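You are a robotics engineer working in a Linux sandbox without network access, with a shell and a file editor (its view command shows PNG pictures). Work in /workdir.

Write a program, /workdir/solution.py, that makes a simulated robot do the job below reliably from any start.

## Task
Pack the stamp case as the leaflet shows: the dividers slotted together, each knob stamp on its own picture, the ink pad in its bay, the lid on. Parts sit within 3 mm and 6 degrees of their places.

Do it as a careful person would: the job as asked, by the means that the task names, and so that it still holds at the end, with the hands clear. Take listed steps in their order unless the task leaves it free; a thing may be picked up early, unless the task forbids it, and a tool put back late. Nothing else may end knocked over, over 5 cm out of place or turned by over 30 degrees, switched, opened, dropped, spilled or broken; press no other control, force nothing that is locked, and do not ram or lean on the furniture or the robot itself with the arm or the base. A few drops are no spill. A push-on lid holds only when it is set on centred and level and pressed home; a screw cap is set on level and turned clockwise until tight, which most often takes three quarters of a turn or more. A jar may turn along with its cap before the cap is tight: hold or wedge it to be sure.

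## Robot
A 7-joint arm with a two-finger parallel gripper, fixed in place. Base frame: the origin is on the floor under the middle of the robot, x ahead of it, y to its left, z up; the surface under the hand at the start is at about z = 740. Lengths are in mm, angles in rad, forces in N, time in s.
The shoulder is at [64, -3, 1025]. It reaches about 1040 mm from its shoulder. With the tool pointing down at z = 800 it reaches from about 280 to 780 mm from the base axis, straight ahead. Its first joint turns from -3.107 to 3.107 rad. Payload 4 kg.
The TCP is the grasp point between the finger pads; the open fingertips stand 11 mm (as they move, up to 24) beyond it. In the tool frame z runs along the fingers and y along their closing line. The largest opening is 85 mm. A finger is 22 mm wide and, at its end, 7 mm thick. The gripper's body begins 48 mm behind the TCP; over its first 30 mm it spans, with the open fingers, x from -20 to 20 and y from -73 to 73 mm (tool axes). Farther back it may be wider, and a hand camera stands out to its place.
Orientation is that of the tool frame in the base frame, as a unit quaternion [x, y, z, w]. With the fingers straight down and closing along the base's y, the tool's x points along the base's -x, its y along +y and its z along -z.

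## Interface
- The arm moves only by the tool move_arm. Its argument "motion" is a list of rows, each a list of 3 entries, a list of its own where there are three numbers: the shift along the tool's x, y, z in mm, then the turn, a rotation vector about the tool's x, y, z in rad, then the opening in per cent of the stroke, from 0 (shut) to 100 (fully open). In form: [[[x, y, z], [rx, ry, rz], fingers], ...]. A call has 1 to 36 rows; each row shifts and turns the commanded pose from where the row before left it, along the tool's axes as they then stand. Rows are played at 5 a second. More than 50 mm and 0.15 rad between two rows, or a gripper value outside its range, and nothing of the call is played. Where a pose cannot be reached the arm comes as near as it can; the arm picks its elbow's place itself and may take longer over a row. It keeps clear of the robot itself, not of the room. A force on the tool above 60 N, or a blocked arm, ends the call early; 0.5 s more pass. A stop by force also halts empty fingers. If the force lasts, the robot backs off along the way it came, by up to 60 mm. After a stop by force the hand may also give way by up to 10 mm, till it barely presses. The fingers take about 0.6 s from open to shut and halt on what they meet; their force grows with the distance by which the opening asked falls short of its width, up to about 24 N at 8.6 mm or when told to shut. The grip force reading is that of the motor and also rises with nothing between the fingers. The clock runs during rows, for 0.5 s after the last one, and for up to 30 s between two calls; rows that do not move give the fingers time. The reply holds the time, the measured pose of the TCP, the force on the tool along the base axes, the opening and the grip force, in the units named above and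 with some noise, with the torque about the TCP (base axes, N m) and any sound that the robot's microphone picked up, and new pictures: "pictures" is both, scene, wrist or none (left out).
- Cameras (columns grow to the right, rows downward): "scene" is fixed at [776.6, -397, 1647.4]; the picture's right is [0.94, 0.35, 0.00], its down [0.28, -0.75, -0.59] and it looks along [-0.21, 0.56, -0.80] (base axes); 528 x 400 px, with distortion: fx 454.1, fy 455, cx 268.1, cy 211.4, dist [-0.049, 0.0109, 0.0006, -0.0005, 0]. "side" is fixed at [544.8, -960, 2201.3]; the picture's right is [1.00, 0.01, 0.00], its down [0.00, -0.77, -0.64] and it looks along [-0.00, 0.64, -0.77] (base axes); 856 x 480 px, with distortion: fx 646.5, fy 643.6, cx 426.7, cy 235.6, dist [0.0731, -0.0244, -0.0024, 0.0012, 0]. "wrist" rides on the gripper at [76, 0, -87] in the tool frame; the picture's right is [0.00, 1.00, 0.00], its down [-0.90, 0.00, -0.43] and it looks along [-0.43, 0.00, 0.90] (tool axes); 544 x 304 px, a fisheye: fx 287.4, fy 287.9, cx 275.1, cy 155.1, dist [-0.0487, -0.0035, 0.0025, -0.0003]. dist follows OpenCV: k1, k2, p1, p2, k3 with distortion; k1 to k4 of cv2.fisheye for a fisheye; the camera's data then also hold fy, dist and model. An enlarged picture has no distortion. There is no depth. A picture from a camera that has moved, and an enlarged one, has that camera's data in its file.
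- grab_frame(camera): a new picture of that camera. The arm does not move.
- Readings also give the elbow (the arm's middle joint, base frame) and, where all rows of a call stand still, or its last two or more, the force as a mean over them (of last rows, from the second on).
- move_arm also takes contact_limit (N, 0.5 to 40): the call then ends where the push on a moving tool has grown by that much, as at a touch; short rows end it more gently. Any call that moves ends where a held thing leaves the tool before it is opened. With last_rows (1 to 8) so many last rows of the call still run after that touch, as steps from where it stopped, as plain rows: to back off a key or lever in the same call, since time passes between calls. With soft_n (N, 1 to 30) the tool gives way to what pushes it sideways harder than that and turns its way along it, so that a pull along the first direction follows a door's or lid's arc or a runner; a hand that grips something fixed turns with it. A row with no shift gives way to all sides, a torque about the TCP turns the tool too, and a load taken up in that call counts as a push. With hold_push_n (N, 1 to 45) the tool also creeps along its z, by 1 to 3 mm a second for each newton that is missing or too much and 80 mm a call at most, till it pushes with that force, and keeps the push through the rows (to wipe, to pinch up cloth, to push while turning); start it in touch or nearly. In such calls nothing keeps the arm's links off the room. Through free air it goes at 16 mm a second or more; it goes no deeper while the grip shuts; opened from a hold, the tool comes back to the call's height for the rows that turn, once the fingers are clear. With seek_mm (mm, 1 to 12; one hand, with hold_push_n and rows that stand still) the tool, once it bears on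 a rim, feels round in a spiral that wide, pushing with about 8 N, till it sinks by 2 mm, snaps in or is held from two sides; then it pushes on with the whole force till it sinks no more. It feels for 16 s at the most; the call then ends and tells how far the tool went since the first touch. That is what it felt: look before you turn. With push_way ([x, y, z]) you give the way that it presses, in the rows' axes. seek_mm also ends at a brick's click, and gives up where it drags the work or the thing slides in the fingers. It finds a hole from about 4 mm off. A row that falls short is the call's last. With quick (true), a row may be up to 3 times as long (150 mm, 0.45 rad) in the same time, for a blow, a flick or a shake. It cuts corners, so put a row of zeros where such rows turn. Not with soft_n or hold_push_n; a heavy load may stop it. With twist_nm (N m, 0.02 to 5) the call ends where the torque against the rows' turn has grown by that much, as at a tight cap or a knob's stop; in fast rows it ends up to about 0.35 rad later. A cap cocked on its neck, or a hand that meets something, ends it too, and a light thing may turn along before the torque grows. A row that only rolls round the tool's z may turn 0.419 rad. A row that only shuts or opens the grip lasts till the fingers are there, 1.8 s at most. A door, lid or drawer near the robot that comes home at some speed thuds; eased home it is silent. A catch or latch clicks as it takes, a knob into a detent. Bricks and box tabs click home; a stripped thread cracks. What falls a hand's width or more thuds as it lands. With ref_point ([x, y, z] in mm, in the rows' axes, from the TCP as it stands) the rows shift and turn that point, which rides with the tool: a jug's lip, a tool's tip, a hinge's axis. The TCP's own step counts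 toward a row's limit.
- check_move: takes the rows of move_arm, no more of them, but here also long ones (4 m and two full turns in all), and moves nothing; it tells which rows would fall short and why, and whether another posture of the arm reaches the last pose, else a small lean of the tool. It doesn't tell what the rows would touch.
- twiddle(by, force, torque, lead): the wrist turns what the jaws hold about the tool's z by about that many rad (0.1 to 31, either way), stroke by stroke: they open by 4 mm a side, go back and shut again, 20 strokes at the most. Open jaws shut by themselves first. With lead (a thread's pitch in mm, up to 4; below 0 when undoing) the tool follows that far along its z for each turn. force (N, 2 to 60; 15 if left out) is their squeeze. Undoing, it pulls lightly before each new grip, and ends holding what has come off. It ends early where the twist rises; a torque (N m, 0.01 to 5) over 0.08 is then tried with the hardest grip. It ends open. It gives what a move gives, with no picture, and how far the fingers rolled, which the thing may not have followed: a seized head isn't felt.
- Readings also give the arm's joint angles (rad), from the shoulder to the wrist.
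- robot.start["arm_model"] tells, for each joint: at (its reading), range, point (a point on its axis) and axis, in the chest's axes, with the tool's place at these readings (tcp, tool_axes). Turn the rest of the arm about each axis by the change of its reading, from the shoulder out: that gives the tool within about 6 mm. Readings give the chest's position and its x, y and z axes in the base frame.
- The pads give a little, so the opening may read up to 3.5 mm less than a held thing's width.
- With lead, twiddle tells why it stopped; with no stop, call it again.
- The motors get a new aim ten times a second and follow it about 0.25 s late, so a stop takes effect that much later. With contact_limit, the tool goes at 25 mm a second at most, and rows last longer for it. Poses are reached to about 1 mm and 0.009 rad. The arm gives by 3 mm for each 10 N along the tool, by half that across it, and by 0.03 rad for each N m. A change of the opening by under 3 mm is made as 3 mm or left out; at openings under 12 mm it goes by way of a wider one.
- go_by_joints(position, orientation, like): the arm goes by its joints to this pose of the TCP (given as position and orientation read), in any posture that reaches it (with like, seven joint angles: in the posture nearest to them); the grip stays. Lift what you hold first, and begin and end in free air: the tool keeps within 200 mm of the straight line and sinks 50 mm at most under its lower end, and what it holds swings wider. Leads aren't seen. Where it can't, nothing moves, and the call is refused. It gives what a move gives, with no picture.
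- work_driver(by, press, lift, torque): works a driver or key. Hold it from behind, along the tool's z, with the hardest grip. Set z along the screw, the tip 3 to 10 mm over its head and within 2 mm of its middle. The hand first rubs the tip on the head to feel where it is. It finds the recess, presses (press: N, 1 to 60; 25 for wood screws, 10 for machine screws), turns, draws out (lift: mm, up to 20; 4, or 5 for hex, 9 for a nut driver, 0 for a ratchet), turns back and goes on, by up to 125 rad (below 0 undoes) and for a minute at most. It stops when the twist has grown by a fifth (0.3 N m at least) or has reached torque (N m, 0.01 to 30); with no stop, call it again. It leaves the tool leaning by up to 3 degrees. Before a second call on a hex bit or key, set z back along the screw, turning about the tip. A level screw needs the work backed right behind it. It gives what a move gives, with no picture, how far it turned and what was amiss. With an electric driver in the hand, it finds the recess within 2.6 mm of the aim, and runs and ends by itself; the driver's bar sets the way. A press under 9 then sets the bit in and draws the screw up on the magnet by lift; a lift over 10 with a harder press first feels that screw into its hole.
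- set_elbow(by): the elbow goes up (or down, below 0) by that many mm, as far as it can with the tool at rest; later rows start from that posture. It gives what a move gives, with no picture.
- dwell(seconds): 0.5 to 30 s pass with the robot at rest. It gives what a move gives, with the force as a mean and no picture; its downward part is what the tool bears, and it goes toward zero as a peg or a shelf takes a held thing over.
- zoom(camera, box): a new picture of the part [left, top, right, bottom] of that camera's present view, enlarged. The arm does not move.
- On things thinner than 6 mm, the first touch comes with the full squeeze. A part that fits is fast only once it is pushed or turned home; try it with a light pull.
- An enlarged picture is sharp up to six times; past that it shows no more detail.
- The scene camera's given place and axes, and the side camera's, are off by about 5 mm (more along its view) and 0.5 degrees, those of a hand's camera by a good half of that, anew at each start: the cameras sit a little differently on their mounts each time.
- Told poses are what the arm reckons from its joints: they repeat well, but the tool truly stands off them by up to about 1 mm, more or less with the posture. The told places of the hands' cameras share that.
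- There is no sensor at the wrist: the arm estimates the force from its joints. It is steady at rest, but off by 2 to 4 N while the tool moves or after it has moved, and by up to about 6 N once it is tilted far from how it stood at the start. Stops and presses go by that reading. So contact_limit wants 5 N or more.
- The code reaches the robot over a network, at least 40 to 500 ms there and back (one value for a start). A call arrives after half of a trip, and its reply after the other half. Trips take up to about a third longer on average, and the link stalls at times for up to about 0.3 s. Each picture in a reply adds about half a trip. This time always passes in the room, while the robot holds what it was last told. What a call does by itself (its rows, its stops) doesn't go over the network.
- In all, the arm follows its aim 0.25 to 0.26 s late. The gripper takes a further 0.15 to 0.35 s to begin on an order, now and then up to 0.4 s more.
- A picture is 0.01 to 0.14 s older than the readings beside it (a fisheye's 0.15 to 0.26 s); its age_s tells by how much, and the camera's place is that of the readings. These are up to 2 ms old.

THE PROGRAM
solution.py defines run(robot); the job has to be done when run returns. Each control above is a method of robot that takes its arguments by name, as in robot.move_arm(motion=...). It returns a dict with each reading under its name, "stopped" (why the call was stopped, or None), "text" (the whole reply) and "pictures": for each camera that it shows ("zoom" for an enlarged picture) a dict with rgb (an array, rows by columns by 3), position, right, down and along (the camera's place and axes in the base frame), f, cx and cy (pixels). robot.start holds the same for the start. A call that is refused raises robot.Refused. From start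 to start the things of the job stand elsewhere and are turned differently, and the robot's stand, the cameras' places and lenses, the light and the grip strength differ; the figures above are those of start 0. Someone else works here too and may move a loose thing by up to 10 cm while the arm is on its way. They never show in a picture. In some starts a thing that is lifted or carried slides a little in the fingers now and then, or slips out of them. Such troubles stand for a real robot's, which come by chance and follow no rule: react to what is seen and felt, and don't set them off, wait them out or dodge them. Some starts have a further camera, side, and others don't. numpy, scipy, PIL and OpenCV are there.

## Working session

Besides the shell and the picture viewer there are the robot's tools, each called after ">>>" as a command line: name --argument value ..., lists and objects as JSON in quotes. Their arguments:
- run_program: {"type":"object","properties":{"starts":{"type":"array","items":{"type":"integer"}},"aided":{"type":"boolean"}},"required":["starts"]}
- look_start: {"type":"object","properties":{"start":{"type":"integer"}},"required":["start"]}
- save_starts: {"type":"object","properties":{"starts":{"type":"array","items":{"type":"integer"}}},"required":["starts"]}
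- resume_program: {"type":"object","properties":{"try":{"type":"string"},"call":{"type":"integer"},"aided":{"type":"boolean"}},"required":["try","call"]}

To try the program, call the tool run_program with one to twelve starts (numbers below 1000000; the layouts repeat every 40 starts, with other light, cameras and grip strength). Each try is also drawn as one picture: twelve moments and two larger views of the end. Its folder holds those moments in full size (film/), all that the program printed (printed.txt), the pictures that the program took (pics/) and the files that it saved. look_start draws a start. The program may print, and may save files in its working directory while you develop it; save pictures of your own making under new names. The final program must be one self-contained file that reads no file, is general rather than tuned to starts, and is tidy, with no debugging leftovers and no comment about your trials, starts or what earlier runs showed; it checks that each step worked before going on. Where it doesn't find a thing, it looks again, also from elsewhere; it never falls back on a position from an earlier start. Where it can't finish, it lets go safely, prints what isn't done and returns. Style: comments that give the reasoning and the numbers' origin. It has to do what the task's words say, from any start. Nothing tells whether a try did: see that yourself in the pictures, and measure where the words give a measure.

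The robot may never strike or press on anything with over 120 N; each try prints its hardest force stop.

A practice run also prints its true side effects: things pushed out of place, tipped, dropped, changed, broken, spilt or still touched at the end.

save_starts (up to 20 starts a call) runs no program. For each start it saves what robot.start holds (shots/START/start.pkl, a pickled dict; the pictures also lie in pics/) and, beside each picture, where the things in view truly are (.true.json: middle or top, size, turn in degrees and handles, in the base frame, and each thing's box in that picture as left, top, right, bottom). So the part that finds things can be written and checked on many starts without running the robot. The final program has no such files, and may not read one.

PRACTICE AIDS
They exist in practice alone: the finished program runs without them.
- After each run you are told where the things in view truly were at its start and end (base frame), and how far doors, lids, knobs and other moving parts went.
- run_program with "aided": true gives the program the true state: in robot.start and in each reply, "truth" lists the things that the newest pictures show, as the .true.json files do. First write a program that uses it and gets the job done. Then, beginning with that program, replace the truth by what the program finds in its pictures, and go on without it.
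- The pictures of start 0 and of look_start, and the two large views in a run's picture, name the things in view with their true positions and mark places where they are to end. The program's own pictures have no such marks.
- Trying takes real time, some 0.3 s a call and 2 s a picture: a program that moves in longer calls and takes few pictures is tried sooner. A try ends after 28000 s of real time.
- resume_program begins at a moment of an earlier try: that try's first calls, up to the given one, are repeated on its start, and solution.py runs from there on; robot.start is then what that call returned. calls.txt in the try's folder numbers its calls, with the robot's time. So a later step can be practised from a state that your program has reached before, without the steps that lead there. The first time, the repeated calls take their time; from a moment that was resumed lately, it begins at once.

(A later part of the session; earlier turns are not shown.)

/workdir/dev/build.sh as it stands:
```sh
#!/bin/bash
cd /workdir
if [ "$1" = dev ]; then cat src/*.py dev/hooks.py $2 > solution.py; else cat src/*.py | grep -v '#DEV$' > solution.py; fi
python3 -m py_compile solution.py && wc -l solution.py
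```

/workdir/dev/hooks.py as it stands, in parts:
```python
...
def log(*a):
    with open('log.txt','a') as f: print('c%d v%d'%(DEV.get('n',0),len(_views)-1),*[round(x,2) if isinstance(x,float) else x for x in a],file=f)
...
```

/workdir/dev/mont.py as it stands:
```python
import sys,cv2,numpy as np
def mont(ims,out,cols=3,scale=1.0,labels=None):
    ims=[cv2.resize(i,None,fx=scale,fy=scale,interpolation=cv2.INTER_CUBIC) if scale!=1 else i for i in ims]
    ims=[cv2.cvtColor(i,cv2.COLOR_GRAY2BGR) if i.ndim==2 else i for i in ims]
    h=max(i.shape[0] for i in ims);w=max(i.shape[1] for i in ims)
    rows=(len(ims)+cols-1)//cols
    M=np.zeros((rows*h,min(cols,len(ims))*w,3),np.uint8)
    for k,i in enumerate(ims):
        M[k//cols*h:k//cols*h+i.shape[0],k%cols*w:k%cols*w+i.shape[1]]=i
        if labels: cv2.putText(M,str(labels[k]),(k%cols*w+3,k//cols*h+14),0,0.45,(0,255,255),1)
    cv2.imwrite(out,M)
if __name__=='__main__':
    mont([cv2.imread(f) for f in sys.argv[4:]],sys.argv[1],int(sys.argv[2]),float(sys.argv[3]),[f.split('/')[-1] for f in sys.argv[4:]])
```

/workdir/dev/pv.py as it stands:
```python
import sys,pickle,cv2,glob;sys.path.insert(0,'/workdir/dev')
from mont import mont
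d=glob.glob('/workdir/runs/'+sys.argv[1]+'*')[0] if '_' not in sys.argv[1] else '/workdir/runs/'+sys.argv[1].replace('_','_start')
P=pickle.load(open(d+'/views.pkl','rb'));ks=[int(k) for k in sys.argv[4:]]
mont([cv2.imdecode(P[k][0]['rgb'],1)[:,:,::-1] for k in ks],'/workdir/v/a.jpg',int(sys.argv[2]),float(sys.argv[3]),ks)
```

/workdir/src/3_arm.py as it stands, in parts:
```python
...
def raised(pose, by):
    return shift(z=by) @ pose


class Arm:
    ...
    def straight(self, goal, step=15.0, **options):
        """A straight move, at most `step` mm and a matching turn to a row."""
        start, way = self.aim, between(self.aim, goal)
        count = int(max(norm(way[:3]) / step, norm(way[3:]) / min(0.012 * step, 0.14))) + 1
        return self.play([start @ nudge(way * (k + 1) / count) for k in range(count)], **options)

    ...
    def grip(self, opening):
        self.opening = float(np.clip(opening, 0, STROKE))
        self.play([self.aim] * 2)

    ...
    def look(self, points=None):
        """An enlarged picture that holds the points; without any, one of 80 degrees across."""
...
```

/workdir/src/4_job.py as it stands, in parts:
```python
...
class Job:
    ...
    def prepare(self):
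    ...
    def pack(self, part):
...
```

```bash
cd /workdir && grep -v ' disc \|refit\|grip ' runs/015*/log.txt | cut -c1-150 | head -170
```

```text
c30 v14 cal [ 3.3   0.71 -2.89 -5.79 -0.06 -0.21] [631.4 237.3 746.6 | yaw -45.6 tilt 0.1] 0.17 95
c30 v14 rack [725.7 -70.9 747.0 | yaw -45.5 tilt 0.0] pad [490.8 153.8 748.0 | yaw -68.4 tilt 0.0] lid [871.2 59.5 747.0 | yaw 134.5 tilt 0.0] [1.06 1
c44 v21 12 [4 4 4]
c44 v21 long divider
c51 v23       settle 2 0.83
c53 v23    gripped 2.4 19.9 [-0.3  0.   3.1] [-0.47 -0.25  0.11  4.48  1.84 -0.47]
c57 v24    in hand 2.4 [-0.32 -0.31  0.04 -0.44  0.18 -2.26]
c58 v25       case 0.87 [-0.04  0.14  0.27  0.24 -0.67 -0.24]
c61 v25       settle 2 0.52
c62 v25    down [-0.15 -0.02  0.01 -2.25 -2.13  0.81] [-1.3 -0.5  3.8]
c67 v27       case 0.9 [ 0.33 -0.02  0.25 -0.25 -0.43  0.72]
c67 v27    OFF long divider [ 0.17 -0.6  -0.22 -0.14 -0.13  0.01]
c67 v27 long divider
c72 v29       settle 0 0.77
c74 v29    gripped 2.4 19.8 [-0.2  1.8  2.8] [-0.22  0.34  1.11 -3.41 -1.26  4.19]
c78 v29    elbow [0.501, 0.852, 0.208, 1.211, -0.175, 1.098, -1.086] [ 1.01 -1.24  0.99  0.    0.    0.  ]
c79 v30    in hand 2.4 [ 0.36  0.25  0.01  0.03  0.14 -6.4 ]
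c80 v31       case 0.88 [-0.32 -0.09 -0.04  0.06 -0.35  0.45]
c83 v31       settle 2 0.26
c84 v31    down [0.3  0.33 0.1  1.08 1.1  0.16] [-1.4 -0.9  3.6]
c89 v33       case 0.89 [ 0.11  0.02  0.18  0.72 -0.17 -0.4 ]
c89 v33    OFF long divider [ 0.36  0.11 -0.07  0.03  0.06 -0.  ]
c89 v33 short divider
c96 v35       settle 2 0.47
c98 v35    gripped 2.4 19.8 [-0.9 -0.1  1.5] [ 0.2   0.63  0.1   0.83  1.82 -5.13]
c101 v35    STOP stopped in row 7: the held thing left the tool; the commanded pose is  [713.7 12.3 848.5 | yaw 115.5 tilt 179.8] [-1.2  0.1  1.4] 0.0
c101 v35    arc miss [-90.54 289.99  -0.02  -0.    -0.    -1.23] [-0.087, 1.018, -0.291, 0.876, 0.262, 1.272, 1.869]
c101 v35 Traceback (most recent call last):
  File "solution.py", line 1164, in run
    try: _run(_Count(robot))
         ~~~~^^^^^^^^^^^^^^^
  File "solution.py", line 1138, in run
    job.pack(part)
    ~~~~~~~~^^^^^^
  File "solution.py", line 1129, in pack
    self.place(part, home)
    ~~~~~~~~~~^^^^^^^^^^^^
  File "solution.py", line 1107, in place
    arm.arc(raised(goal, SKYLINE - goal[2, 3]) @ inverse(self.in_hand) @ shift(x=-10), 30)
    ~~~~~~~^^^^^^^^^^^^^^^^^^^^^^^^^^^^^^^^^^^^^^^^^^^^^^^^^^^^^^^^^^^^^^^^^^^^^^^^^^^^^^^
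  File "solution.py", line 808, in arc
    raise Failure(f"the arm didn't get there ({stopped or 'out of reach'})")
<run_path>.Failure: the arm didn't get there (stopped in row 7: the held thing left the tool; the commanded pose is now the measured one)
```

```bash
cd /workdir && ls runs/015*/film; tail -5 runs/015*/calls.txt | cut -c1-200; python3 -c "
import cv2;im=cv2.imread('runs/015_start3/film.png');print(im.shape)"
```

```text
00_0s.png
01_10s.png
02_20s.png
03_45s.png
04_58s.png
05_94s.png
06_110s.png
07_126s.png
08_144s.png
09_178s.png
10_205s.png
11_217s.png
97 210.0 s move_arm
98 211.5 s move_arm
99 212.9 s move_arm
100 214.6 s move_arm
101 216.6 s move_arm
(1000, 1280, 3)
```

View /workdir/runs/015_start3/film.png

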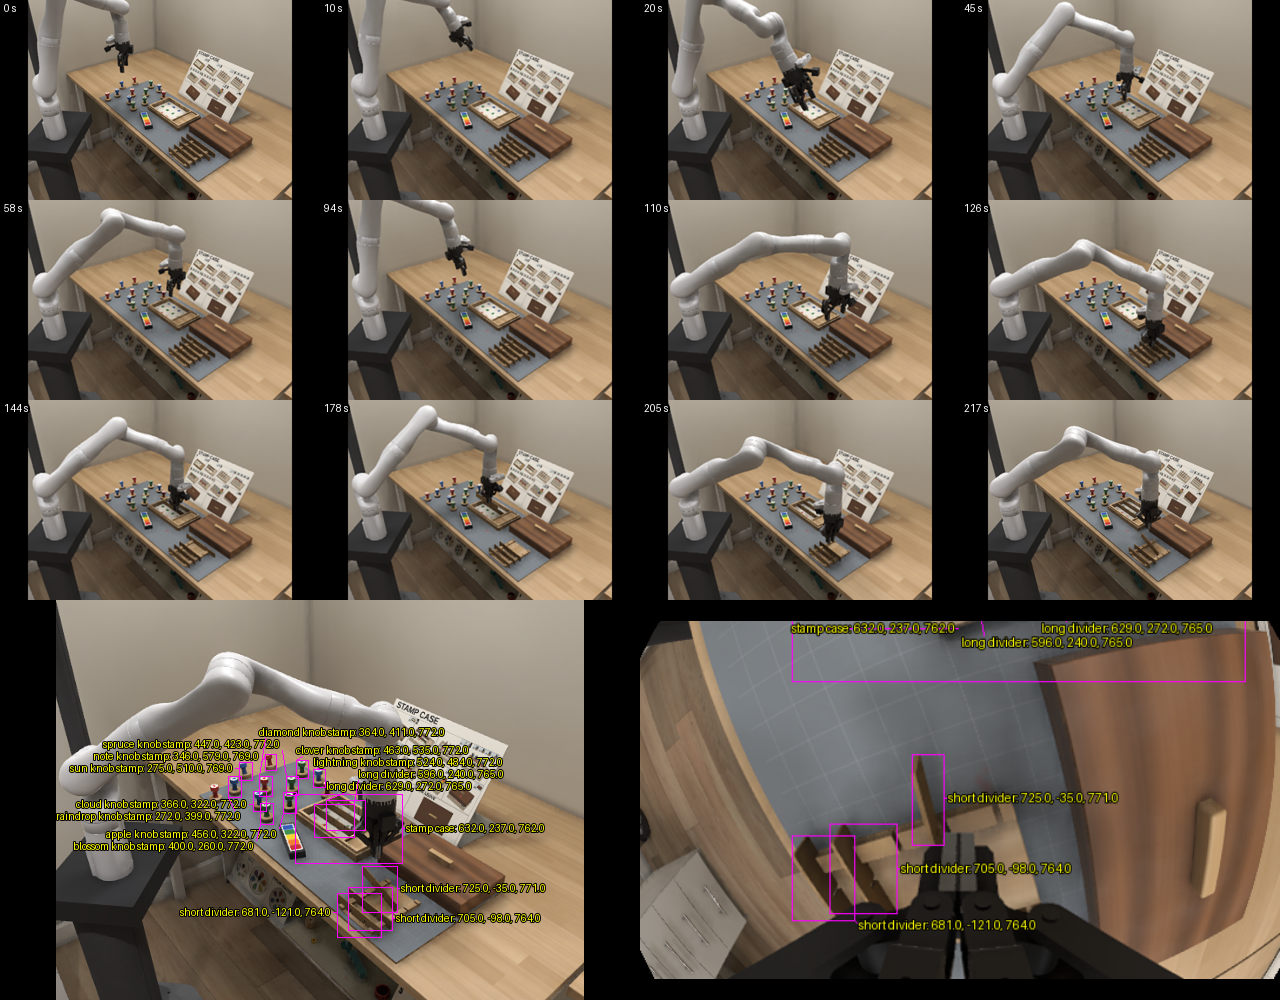

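```bash
cd /workdir
cat > /tmp/exp.py <<'E'
def _run(robot):
    job=Job(robot);job.prepare();arm=job.arm
    for part in job.parts:
        try: job.pack(part)
        except Failure as f:
            log('FAIL',part.name,f);print('FAIL',part.name,str(f)[:70])
            arm.grip(arm.width+8)
            arm.straight(raised(arm.aim,max(0,880-arm.aim[2,3])));arm.look()
E
dev/build.sh dev /tmp/exp.py
```

```text
1174 solution.py
```

>>> run_program --starts '[0,3]'

```text
start 0: the program ran to its end; ended at 710 s after 401 calls; force stops 0; side effects: none; picture: runs/016_start0/film.png
truly, at the start (base frame, mm): stamp case middle [603.0, 277.0, 762.0], turned -45.0 degrees; long divider middle [726.0, -10.0, 764.0], turned -45.0 degrees; long divider middle [749.0, 14.0, 764.0], turned -45.0 degrees; short divider middle [656.0, -80.0, 764.0], turned -45.0 degrees; short divider middle [680.0, -57.0, 764.0], turned -45.0 degrees; short divider middle [703.0, -33.0, 764.0], turned -45.0 degrees; sun knob stamp middle [149.0, 426.0, 772.0], turned -39.0 degrees; cloud knob stamp middle [427.0, 461.0, 772.0], turned 41.0 degrees; raindrop knob stamp middle [271.0, 409.0, 772.0], turned -61.0 degrees; lightning knob stamp middle [350.0, 532.0, 772.0], turned -143.0 degrees; clover knob stamp middle [459.0, 544.0, 772.0], turned -48.0 degrees; apple knob stamp middle [416.0, 338.0, 772.0], turned 115.0 degrees; spruce knob stamp middle [322.0, 358.0, 772.0], turned -64.0 degrees; blossom knob stamp middle [318.0, 464.0, 772.0], turned 82.0 degrees; note knob stamp middle [194.0, 377.0, 772.0], turned 110.0 degrees; diamond knob stamp middle [527.0, 458.0, 772.0], turned -44.0 degrees
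truly, at the end (base frame, mm): stamp case middle [603.0, 277.0, 762.0], turned -45.0 degrees; long divider middle [599.0, 313.0, 765.0], turned 135.0 degrees; long divider middle [567.0, 280.0, 765.0], turned 135.0 degrees; short divider middle [616.0, 264.0, 765.0], turned -135.0 degrees; short divider middle [636.0, 229.0, 779.0], turned -84.0 degrees; short divider middle [552.0, 331.0, 781.0], turned -134.0 degrees; sun knob stamp middle [559.0, 386.0, 781.0], turned 59.0 degrees; cloud knob stamp middle [604.0, 352.0, 781.0], turned -44.0 degrees; raindrop knob stamp middle [631.0, 316.0, 777.0], turned 121.0 degrees; lightning knob stamp middle [671.0, 287.0, 781.0], turned -45.0 degrees; clover knob stamp middle [536.0, 346.0, 780.0], turned -10.0 degrees; apple knob stamp middle [564.0, 315.0, 777.0], turned -83.0 degrees; spruce knob stamp middle [600.0, 268.0, 798.0], turned 25.0 degrees; blossom knob stamp middle [583.0, 277.0, 781.0], turned 37.0 degrees; note knob stamp middle [515.0, 319.0, 781.0], turned -49.0 degrees; diamond knob stamp middle [558.0, 255.0, 769.0], turned -172.0 degrees
FAIL sun stamp it isn't in the fingers
FAIL cloud stamp it isn't in the fingers
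FAIL raindrop stamp it isn't in the fingers
FAIL lightning stamp it isn't in the fingers
FAIL clover stamp it isn't in the fingers
FAIL apple stamp it isn't in the fingers
FAIL blossom stamp it isn't in the fingers
FAIL note stamp it isn't in the fingers
FAIL diamond stamp the case isn't where it was
FAIL crown stamp it isn't in the fingers
FAIL arrow stamp it isn't in the fingers
FAIL ink pad the fingers met something
FAIL lid the case isn't where it was

start 3: the program ran to its end; ended at 402 s after 232 calls; force stops 0; side effects: none; picture: runs/016_start3/film.png
truly, at the start (base frame, mm): stamp case middle [631.0, 237.0, 762.0], turned -45.0 degrees; long divider middle [751.0, -52.0, 764.0], turned -45.0 degrees; long divider middle [775.0, -29.0, 764.0], turned -45.0 degrees; short divider middle [681.0, -122.0, 764.0], turned -45.0 degrees; short divider middle [704.0, -99.0, 764.0], turned -45.0 degrees; short divider middle [728.0, -75.0, 764.0], turned -45.0 degrees; sun knob stamp middle [275.0, 510.0, 769.0], turned -55.0 degrees; cloud knob stamp middle [366.0, 322.0, 772.0], turned -130.0 degrees; raindrop knob stamp middle [272.0, 399.0, 772.0], turned 135.0 degrees; lightning knob stamp middle [524.0, 484.0, 772.0], turned -129.0 degrees; clover knob stamp middle [463.0, 535.0, 772.0], turned 17.0 degrees; apple knob stamp middle [456.0, 322.0, 772.0], turned -36.0 degrees; spruce knob stamp middle [447.0, 423.0, 772.0], turned -111.0 degrees; blossom knob stamp middle [400.0, 260.0, 772.0], turned -55.0 degrees; note knob stamp middle [346.0, 579.0, 769.0], turned 145.0 degrees; diamond knob stamp middle [364.0, 411.0, 772.0], turned 163.0 degrees
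truly, at the end (base frame, mm): stamp case middle [631.0, 236.0, 762.0], turned -45.0 degrees; long divider middle [628.0, 271.0, 765.0], turned 135.0 degrees; long divider middle [596.0, 239.0, 765.0], turned 135.0 degrees; short divider middle [644.0, 222.0, 765.0], turned -135.0 degrees; short divider middle [612.0, 255.0, 765.0], turned -135.0 degrees; short divider middle [579.0, 288.0, 765.0], turned -135.0 degrees; sun knob stamp middle [374.0, 463.0, 764.0], turned -176.0 degrees; cloud knob stamp middle [366.0, 322.0, 772.0], turned -130.0 degrees; raindrop knob stamp middle [272.0, 399.0, 772.0], turned 135.0 degrees; lightning knob stamp middle [524.0, 484.0, 772.0], turned -129.0 degrees; clover knob stamp middle [463.0, 535.0, 772.0], turned 17.0 degrees; apple knob stamp middle [456.0, 322.0, 772.0], turned -36.0 degrees; spruce knob stamp middle [447.0, 423.0, 772.0], turned -111.0 degrees; blossom knob stamp middle [400.0, 260.0, 772.0], turned -55.0 degrees; note knob stamp middle [346.0, 580.0, 769.0], turned 145.0 degrees; diamond knob stamp middle [365.0, 411.0, 772.0], turned 162.0 degrees
FAIL sun stamp the arm didn't get there (out of reach)
FAIL cloud stamp the arm didn't get there (out of reach)
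FAIL raindrop stamp the arm didn't get there (out of reach)
FAIL lightning stamp the arm didn't get there (out of reach)
FAIL clover stamp the arm didn't get there (out of reach)
FAIL apple stamp the arm didn't get there (out of reach)
FAIL spruce stamp the arm didn't get there (out of reach)
FAIL blossom stamp the arm didn't get there (out of reach)
FAIL note stamp the arm didn't get there (out of reach)
FAIL diamond stamp the arm didn't get there (out of reach)
FAIL crown stamp the arm didn't get there (out of reach)
FAIL arrow stamp the arm didn't get there (out of reach)
FAIL ink pad the arm didn't get there (out of reach)
FAIL lid the arm didn't get there (out of reach)
```

```bash
cd /workdir; for d in runs/016*; do echo $d; grep 'OFF\|FAIL\|STOP\|SOUND' $d/log.txt | cut -c1-150 ; done
```

```text
runs/016_start0
c65 v27    OFF long divider [-0.42 -0.55 -0.52  0.07  0.16 -0.02]
c91 v33    OFF long divider [ 0.1  -0.35 -0.62  0.07  0.14  0.01]
c107 v37    STOP stopped in row 8: the force on the tool changed by as much as was aske [556.1 332.4 803.5 | yaw 44.9 tilt 179.9] [0.5 2.3 1.6] 2.4
c129 v42    STOP stopped in row 4: the force on the tool changed by as much as was aske [583.3 295.5 812.0 | yaw 45.6 tilt 179.7] [1.4 1.7 2.5] 2.4
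c156 v49    OFF short divider [ 1.21 -0.37 -0.51 -0.03  0.17 -0.11]
c177 v56 FAIL sun stamp it isn't in the fingers
c192 v60 FAIL cloud stamp it isn't in the fingers
c208 v64 FAIL raindrop stamp it isn't in the fingers
c224 v68 FAIL lightning stamp it isn't in the fingers
c248 v76 FAIL clover stamp it isn't in the fingers
c263 v80 FAIL apple stamp it isn't in the fingers
c285 v85    STOP stopped in row 4: the force on the tool changed by as much as was aske [601.8 280.2 837.3 | yaw -14.7 tilt 179.1] [0.5 2.4 1.4] 24.8
c302 v89 FAIL blossom stamp it isn't in the fingers
c323 v96 FAIL note stamp it isn't in the fingers
c339 v101 FAIL diamond stamp the case isn't where it was
c354 v105 FAIL crown stamp it isn't in the fingers
c371 v110 FAIL arrow stamp it isn't in the fingers
c382 v113    STOP stopped in row 5: the force on the tool changed by as much as was aske [472.4 201.0 793.6 | yaw -73.6 tilt 178.6] [1.2 2.6 0.7] 54.5
c382 v113 FAIL ink pad the fingers met something
c398 v118 FAIL lid the case isn't where it was
runs/016_start3
c65 v27    OFF long divider [ 0.39 -0.35 -0.15 -0.16 -0.04 -0.04]
c86 v33    OFF long divider [ 0.13 -0.19 -0.09 -0.27  0.02  0.03]
c114 v39    OFF short divider [-0.51 -0.26  0.19 -0.13 -0.19  0.01]
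c137 v45    OFF short divider [-0.31 -0.06  0.17 -0.26 -0.24  0.29]
c159 v51    OFF short divider [ 0.4   0.18 -0.12 -0.28 -0.01  0.03]
c176 v56 FAIL sun stamp the arm didn't get there (out of reach)
c180 v57 FAIL cloud stamp the arm didn't get there (out of reach)
c185 v58 FAIL raindrop stamp the arm didn't get there (out of reach)
c189 v59 FAIL lightning stamp the arm didn't get there (out of reach)
c193 v60 FAIL clover stamp the arm didn't get there (out of reach)
c197 v61 FAIL apple stamp the arm didn't get there (out of reach)
c201 v62 FAIL spruce stamp the arm didn't get there (out of reach)
c205 v63 FAIL blossom stamp the arm didn't get there (out of reach)
c209 v64 FAIL note stamp the arm didn't get there (out of reach)
c213 v65 FAIL diamond stamp the arm didn't get there (out of reach)
c217 v66 FAIL crown stamp the arm didn't get there (out of reach)
c221 v67 FAIL arrow stamp the arm didn't get there (out of reach)
c225 v68 FAIL ink pad the arm didn't get there (out of reach)
c229 v69 FAIL lid the arm didn't get there (out of reach)
```

```bash
cd /workdir && awk '{n=substr($1,2)+0} n>=91&&n<=180' runs/016_start0/log.txt | cut -c1-190;  awk '{n=substr($1,2)+0} n>=372&&n<=383' runs/016_start0/log.txt | cut -c1-190; echo; awk '{n=substr($1,2)+0} n>=160&&n<=181' runs/016_start3/log.txt | cut -c1-190; python3 dev/pv.py 016_0 3 0.8 36 41 56 60 84 113
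```

```text
c91 v33       case 0.89 [-0.13  0.46  0.1   0.89 -0.51 -0.49]
c91 v33    OFF long divider [ 0.1  -0.35 -0.62  0.07  0.14  0.01]
c91 v33 short divider
c93 v34       refit 0.84 [696.3 -27.1 752.2 | yaw -44.8 tilt 0.0] [-6.36  2.7  -0.    0.81  0.02 -0.55] [-6.8   2.73 -0.72  1.58 17.9  -0.32]
c93 v34    grip (np.float64(0.0), array([2.4, 0.2]))
c95 v35       refit 0.87 [701.8 -32.7 752.2 | yaw -44.8 tilt 0.0] [ 7.93 -0.04  0.    0.    0.01 -0.32] [ 6.98 -0.04  2.08  0.   24.6  -0.33]
c97 v35       settle 1 0.45
c99 v35    gripped 2.4 18.8 [0.7 1.7 0.4] [ 0.41  0.23 -0.12  4.5  -1.56  3.56]
c103 v36       refit 0.87 [542.4 317.2 813.3 | yaw -135.1 tilt 0.2] [ 5.28  0.46  0.    0.    0.02 -3.84] [ 3.77  0.46 -0.27  0.1  44.99 -3.97]
c103 v36    in hand 2.4 [ 5.28  0.46  0.    0.    0.02 -3.84]
c104 v37       case 0.94 [-0.    0.07 -0.56  0.02  0.71 -0.43]
c106 v37       settle 1 0.51
c107 v37    STOP stopped in row 8: the force on the tool changed by as much as was aske [556.1 332.4 803.5 | yaw 44.9 tilt 179.9] [0.5 2.3 1.6] 2.4
c107 v37    down [ 0.09  0.43 16.31  2.66  2.35 -5.06] [-0.3  1.3  2.5]
c111 v38       refit 0.91 [556.4 333.5 769.4 | yaw -134.6 tilt 0.2] [-6.54 -0.91 -0.   -0.54  0.03  8.87] [-7.44 -0.92  1.36 -1.23 47.29  8.54]
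c111 v38 short divider
c113 v39       refit 0.95 [680.3 -57.5 752.2 | yaw -44.9 tilt 0.0] [ 3.74  2.94 -0.   -0.03 -0.03 -1.67] [  4.39   2.94   0.7   -0.07 -29.12  -1.75]
c113 v39    grip (np.float64(0.0), array([2.45, 0.28]))
c115 v40       refit 0.9 [680.1 -57.1 752.1 | yaw -44.9 tilt 0.0] [-0.45  0.04 -0.03 -0.48  0.09 -0.88] [ -0.09   0.    -1.18  -0.97 -15.36  -0.48]
c118 v40       settle 2 0.81
c120 v40    gripped 2.4 19.2 [0.5 1.6 0.7] [-0.22 -0.03 -0.05 -1.28 -1.91  1.88]
c124 v41       refit 0.91 [579.4 290.1 814.5 | yaw -134.5 tilt 0.2] [-1.01  0.13 -0.    0.01 -0.02 -4.05] [-0.82  0.13 -0.19  0.   -6.41 -4.04]
c124 v41    in hand 2.4 [-1.01  0.13 -0.    0.01 -0.02 -4.05]
c125 v42       case 0.91 [-0.3   0.16  0.17  0.01 -0.23  0.55]
c128 v42       settle 2 0.45
c129 v42    STOP stopped in row 4: the force on the tool changed by as much as was aske [583.3 295.5 812.0 | yaw 45.6 tilt 179.7] [1.4 1.7 2.5] 2.4
c129 v42    down [ 0.53 -0.25 24.71 -3.58 -3.65  5.11] [1.4 0.6 3.8]
c133 v43       refit 0.72 [584.3 296.0 778.0 | yaw -134.4 tilt 0.3] [ 0.07  0.37  0.01 -0.   -0.05  2.15] [ -2.58   0.29   8.34  -0.12 108.76   3.28]
c133 v43 short divider
c135 v44       refit 0.71 [652.2 -75.8 752.2 | yaw -45.0 tilt 0.0] [-3.3   3.09  0.    0.14  0.01 -3.76] [-7.53  3.08  0.89  0.34 47.44 -2.45]
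c135 v44    grip (np.float64(0.0), array([2.48, 0.35]))
c137 v45       refit 0.93 [656.4 -80.3 752.2 | yaw -45.0 tilt 0.0] [ 6.11 -0.19 -0.02 -0.06  0.19  0.57] [ 6.07 -0.19 -0.22 -0.12  2.81  0.53]
c140 v45       settle 2 0.52
c142 v45    gripped 2.4 18.5 [-0.7  2.2  1.8] [ 0.01  0.28 -0.05  5.62 -2.5  -3.22]
c146 v46       refit 0.84 [611.3 257.3 815.6 | yaw -134.9 tilt 0.4] [-1.2   0.61  0.   -0.   -0.01  2.65] [ -0.59   0.61   1.08  -0.04 -24.49   2.88]
c146 v46    in hand 2.4 [-1.2   0.61  0.   -0.   -0.01  2.65]
c147 v47       case 0.82 [ 0.22 -0.17  0.26  0.25 -1.32  0.7 ]
c150 v47       settle 2 0.35
c151 v47    down [-0.27  0.13 -0.53 -0.68  2.93 -2.14] [ 0.5 -2.4  2.9]
c155 v48       refit 0.97 [616.3 262.8 752.9 | yaw -134.9 tilt 0.2] [ 1.74 -0.21 -0.01  0.09  0.1  -0.03] [ 0.83 -0.2   1.96  0.13 40.18 -0.12]
c156 v49       case 0.79 [ 0.29 -0.26 -0.04  0.22 -0.67 -0.28]
c156 v49    OFF short divider [ 1.21 -0.37 -0.51 -0.03  0.17 -0.11]
c156 v49 sun stamp
c158 v50       disc cloud [0.99 0.81 0.71] [427.7 460.5 748.6 | yaw 41.6 tilt 0.3]
c158 v50       disc cloud [0.98 0.8  0.13] [410.3 442.1 758.7 | yaw 37.8 tilt 31.4]
c160 v51       disc lightning [0.97 0.75 0.69] [351.5 532.4 748.9 | yaw -142.0 tilt 0.1]
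c160 v51       disc lightning [0.95 0.76 0.15] [339.6 510.5 755.6 | yaw -147.4 tilt 29.7]
c162 v52       disc raindrop [0.99 0.89 0.73] [272.6 409.2 748.6 | yaw -60.7 tilt 0.2]
c162 v52       disc raindrop [0.98 0.76 0.2 ] [261.6 387.9 754.8 | yaw -58.9 tilt 28.7]
c164 v53       disc sun [0.94 0.69 0.6 ] [149.1 428.8 748.4 | yaw -38.2 tilt 3.0]
c164 v53       disc sun [0.97 0.81 0.22] [146.5 402.8 754.3 | yaw 144.8 tilt 28.7]
c166 v54       disc sun [0.94 0.66 0.69] [149.2 427.0 748.8 | yaw 5.8 tilt 0.7]
c166 v54       disc sun [0.97 0.81 0.32] [167.9 410.2 754.9 | yaw -169.7 tilt 29.2]
c166 v54    grip (np.float64(0.0), array([1.64, 1.46]))
c168 v55       disc sun [0.94 0.67 0.67] [151.1 427.3 749.4 | yaw -128.5 tilt 2.8]
c168 v55       disc sun [0.86 0.58 0.3 ] [192.0 419.6 773.7 | yaw -115.2 tilt 59.2]
c171 v55       settle 2 0.35
c173 v55    gripped 24.8 23.4 [-1.5  0.4  2. ] [-0.   -0.13  0.82 -8.71  2.7  -0.26]
c177 v56 FAIL sun stamp it isn't in the fingers
c180 v57 cloud stamp
c374 v111 ink pad
c376 v112       refit 0.86 [467.7 200.3 748.9 | yaw -74.0 tilt 0.1] [ 0.2  -0.87  0.01  0.   -0.   -0.  ]
c376 v112    grip (np.float64(0.0), array([-1.75,  0.45]))
c378 v112    elbow [0.693, 0.604, 0.358, 1.789, -0.281, 0.799, -1.482] [ 1.34  0.03 -0.2  -0.   -0.   -0.01]
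c379 v113       refit 0.85 [468.1 199.4 749.1 | yaw -74.0 tilt 0.4] [ 1.02  0.15  0.15  0.01 -0.    0.  ]
c381 v113       settle 1 0.65
c382 v113    STOP stopped in row 5: the force on the tool changed by as much as was aske [472.4 201.0 793.6 | yaw -73.6 tilt 178.6] [1.2 2.6 0.7] 54.5
c382 v113 FAIL ink pad the fingers met something

c161 v52       disc cloud [1.   0.98 0.75] [366.7 322.9 747.6 | yaw -130.2 tilt 0.4]
c161 v52       disc cloud [0.99 0.84 0.11] [348.0 306.1 753.8 | yaw -127.5 tilt 29.4]
c161 v52       disc cloud [0.96 0.98 0.75] [366.5 323.1 747.6 | yaw -130.2 tilt 0.5]
c161 v52       disc cloud [0.95 0.84 0.1 ] [348.2 305.9 753.9 | yaw -127.5 tilt 29.5]
c161 v52       disc cloud [0.92 0.68 0.55] [366.3 324.5 758.8 | yaw -131.3 tilt 3.2]
c161 v52       disc cloud [0.9  0.66 0.17] [352.1 310.2 764.9 | yaw -129.5 tilt 26.6]
c163 v53       disc raindrop [1.   0.98 0.67] [272.4 399.9 747.7 | yaw 135.4 tilt 0.2]
c163 v53       disc raindrop [0.99 0.82 0.12] [258.9 378.5 754.4 | yaw 136.0 tilt 30.1]
c165 v54       disc sun [0.98 0.8  0.7 ] [280.2 505.6 745.9 | yaw 125.3 tilt 15.5]
c165 v54       disc sun [0.94 0.62 0.15] [251.0 502.6 749.6 | yaw 32.0 tilt 27.7]
c165 v54       disc sun [0.85 0.77 0.69] [281.0 505.9 746.4 | yaw 36.2 tilt 15.9]
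c165 v54       disc sun [0.76 0.45 0.15] [257.9 510.4 758.0 | yaw 33.5 tilt 18.7]
c167 v55       disc sun [0.96 0.77 0.74] [279.5 504.3 745.9 | yaw 79.1 tilt 16.6]
c167 v55       disc sun [0.96 0.79 0.75] [276.2 502.7 745.8 | yaw 78.7 tilt 16.3]
c167 v55    grip (np.float64(0.0), array([1.6 , 0.22]))
c169 v56       disc sun [0.97 0.79 0.65] [279.4 506.3 745.1 | yaw 171.5 tilt 14.9]
c169 v56       disc sun [0.88 0.61 0.19] [310.7 501.4 768.7 | yaw -173.9 tilt 58.9]
c171 v56       settle 1 0.67
c173 v56    gripped 24.4 24.7 [-1.6  0.8  3.5] [ 0.42 -0.19  0.19  3.46  0.73  0.59]
c176 v56    arc miss [ -69.93 -309.17    3.23   -0.15    0.23    2.12] [0.721, 1.384, -1.682, 1.15, 1.531, 1.953, 3.058]
c176 v56 FAIL sun stamp the arm didn't get there (out of reach)
c179 v57 cloud stamp
c180 v57    arc miss [ 141.28 -150.75   -3.01   -0.16    0.22    2.22] [0.735, 1.428, -1.806, 1.145, 1.621, 2.049, 3.056]
c180 v57 FAIL cloud stamp the arm didn't get there (out of reach)
```

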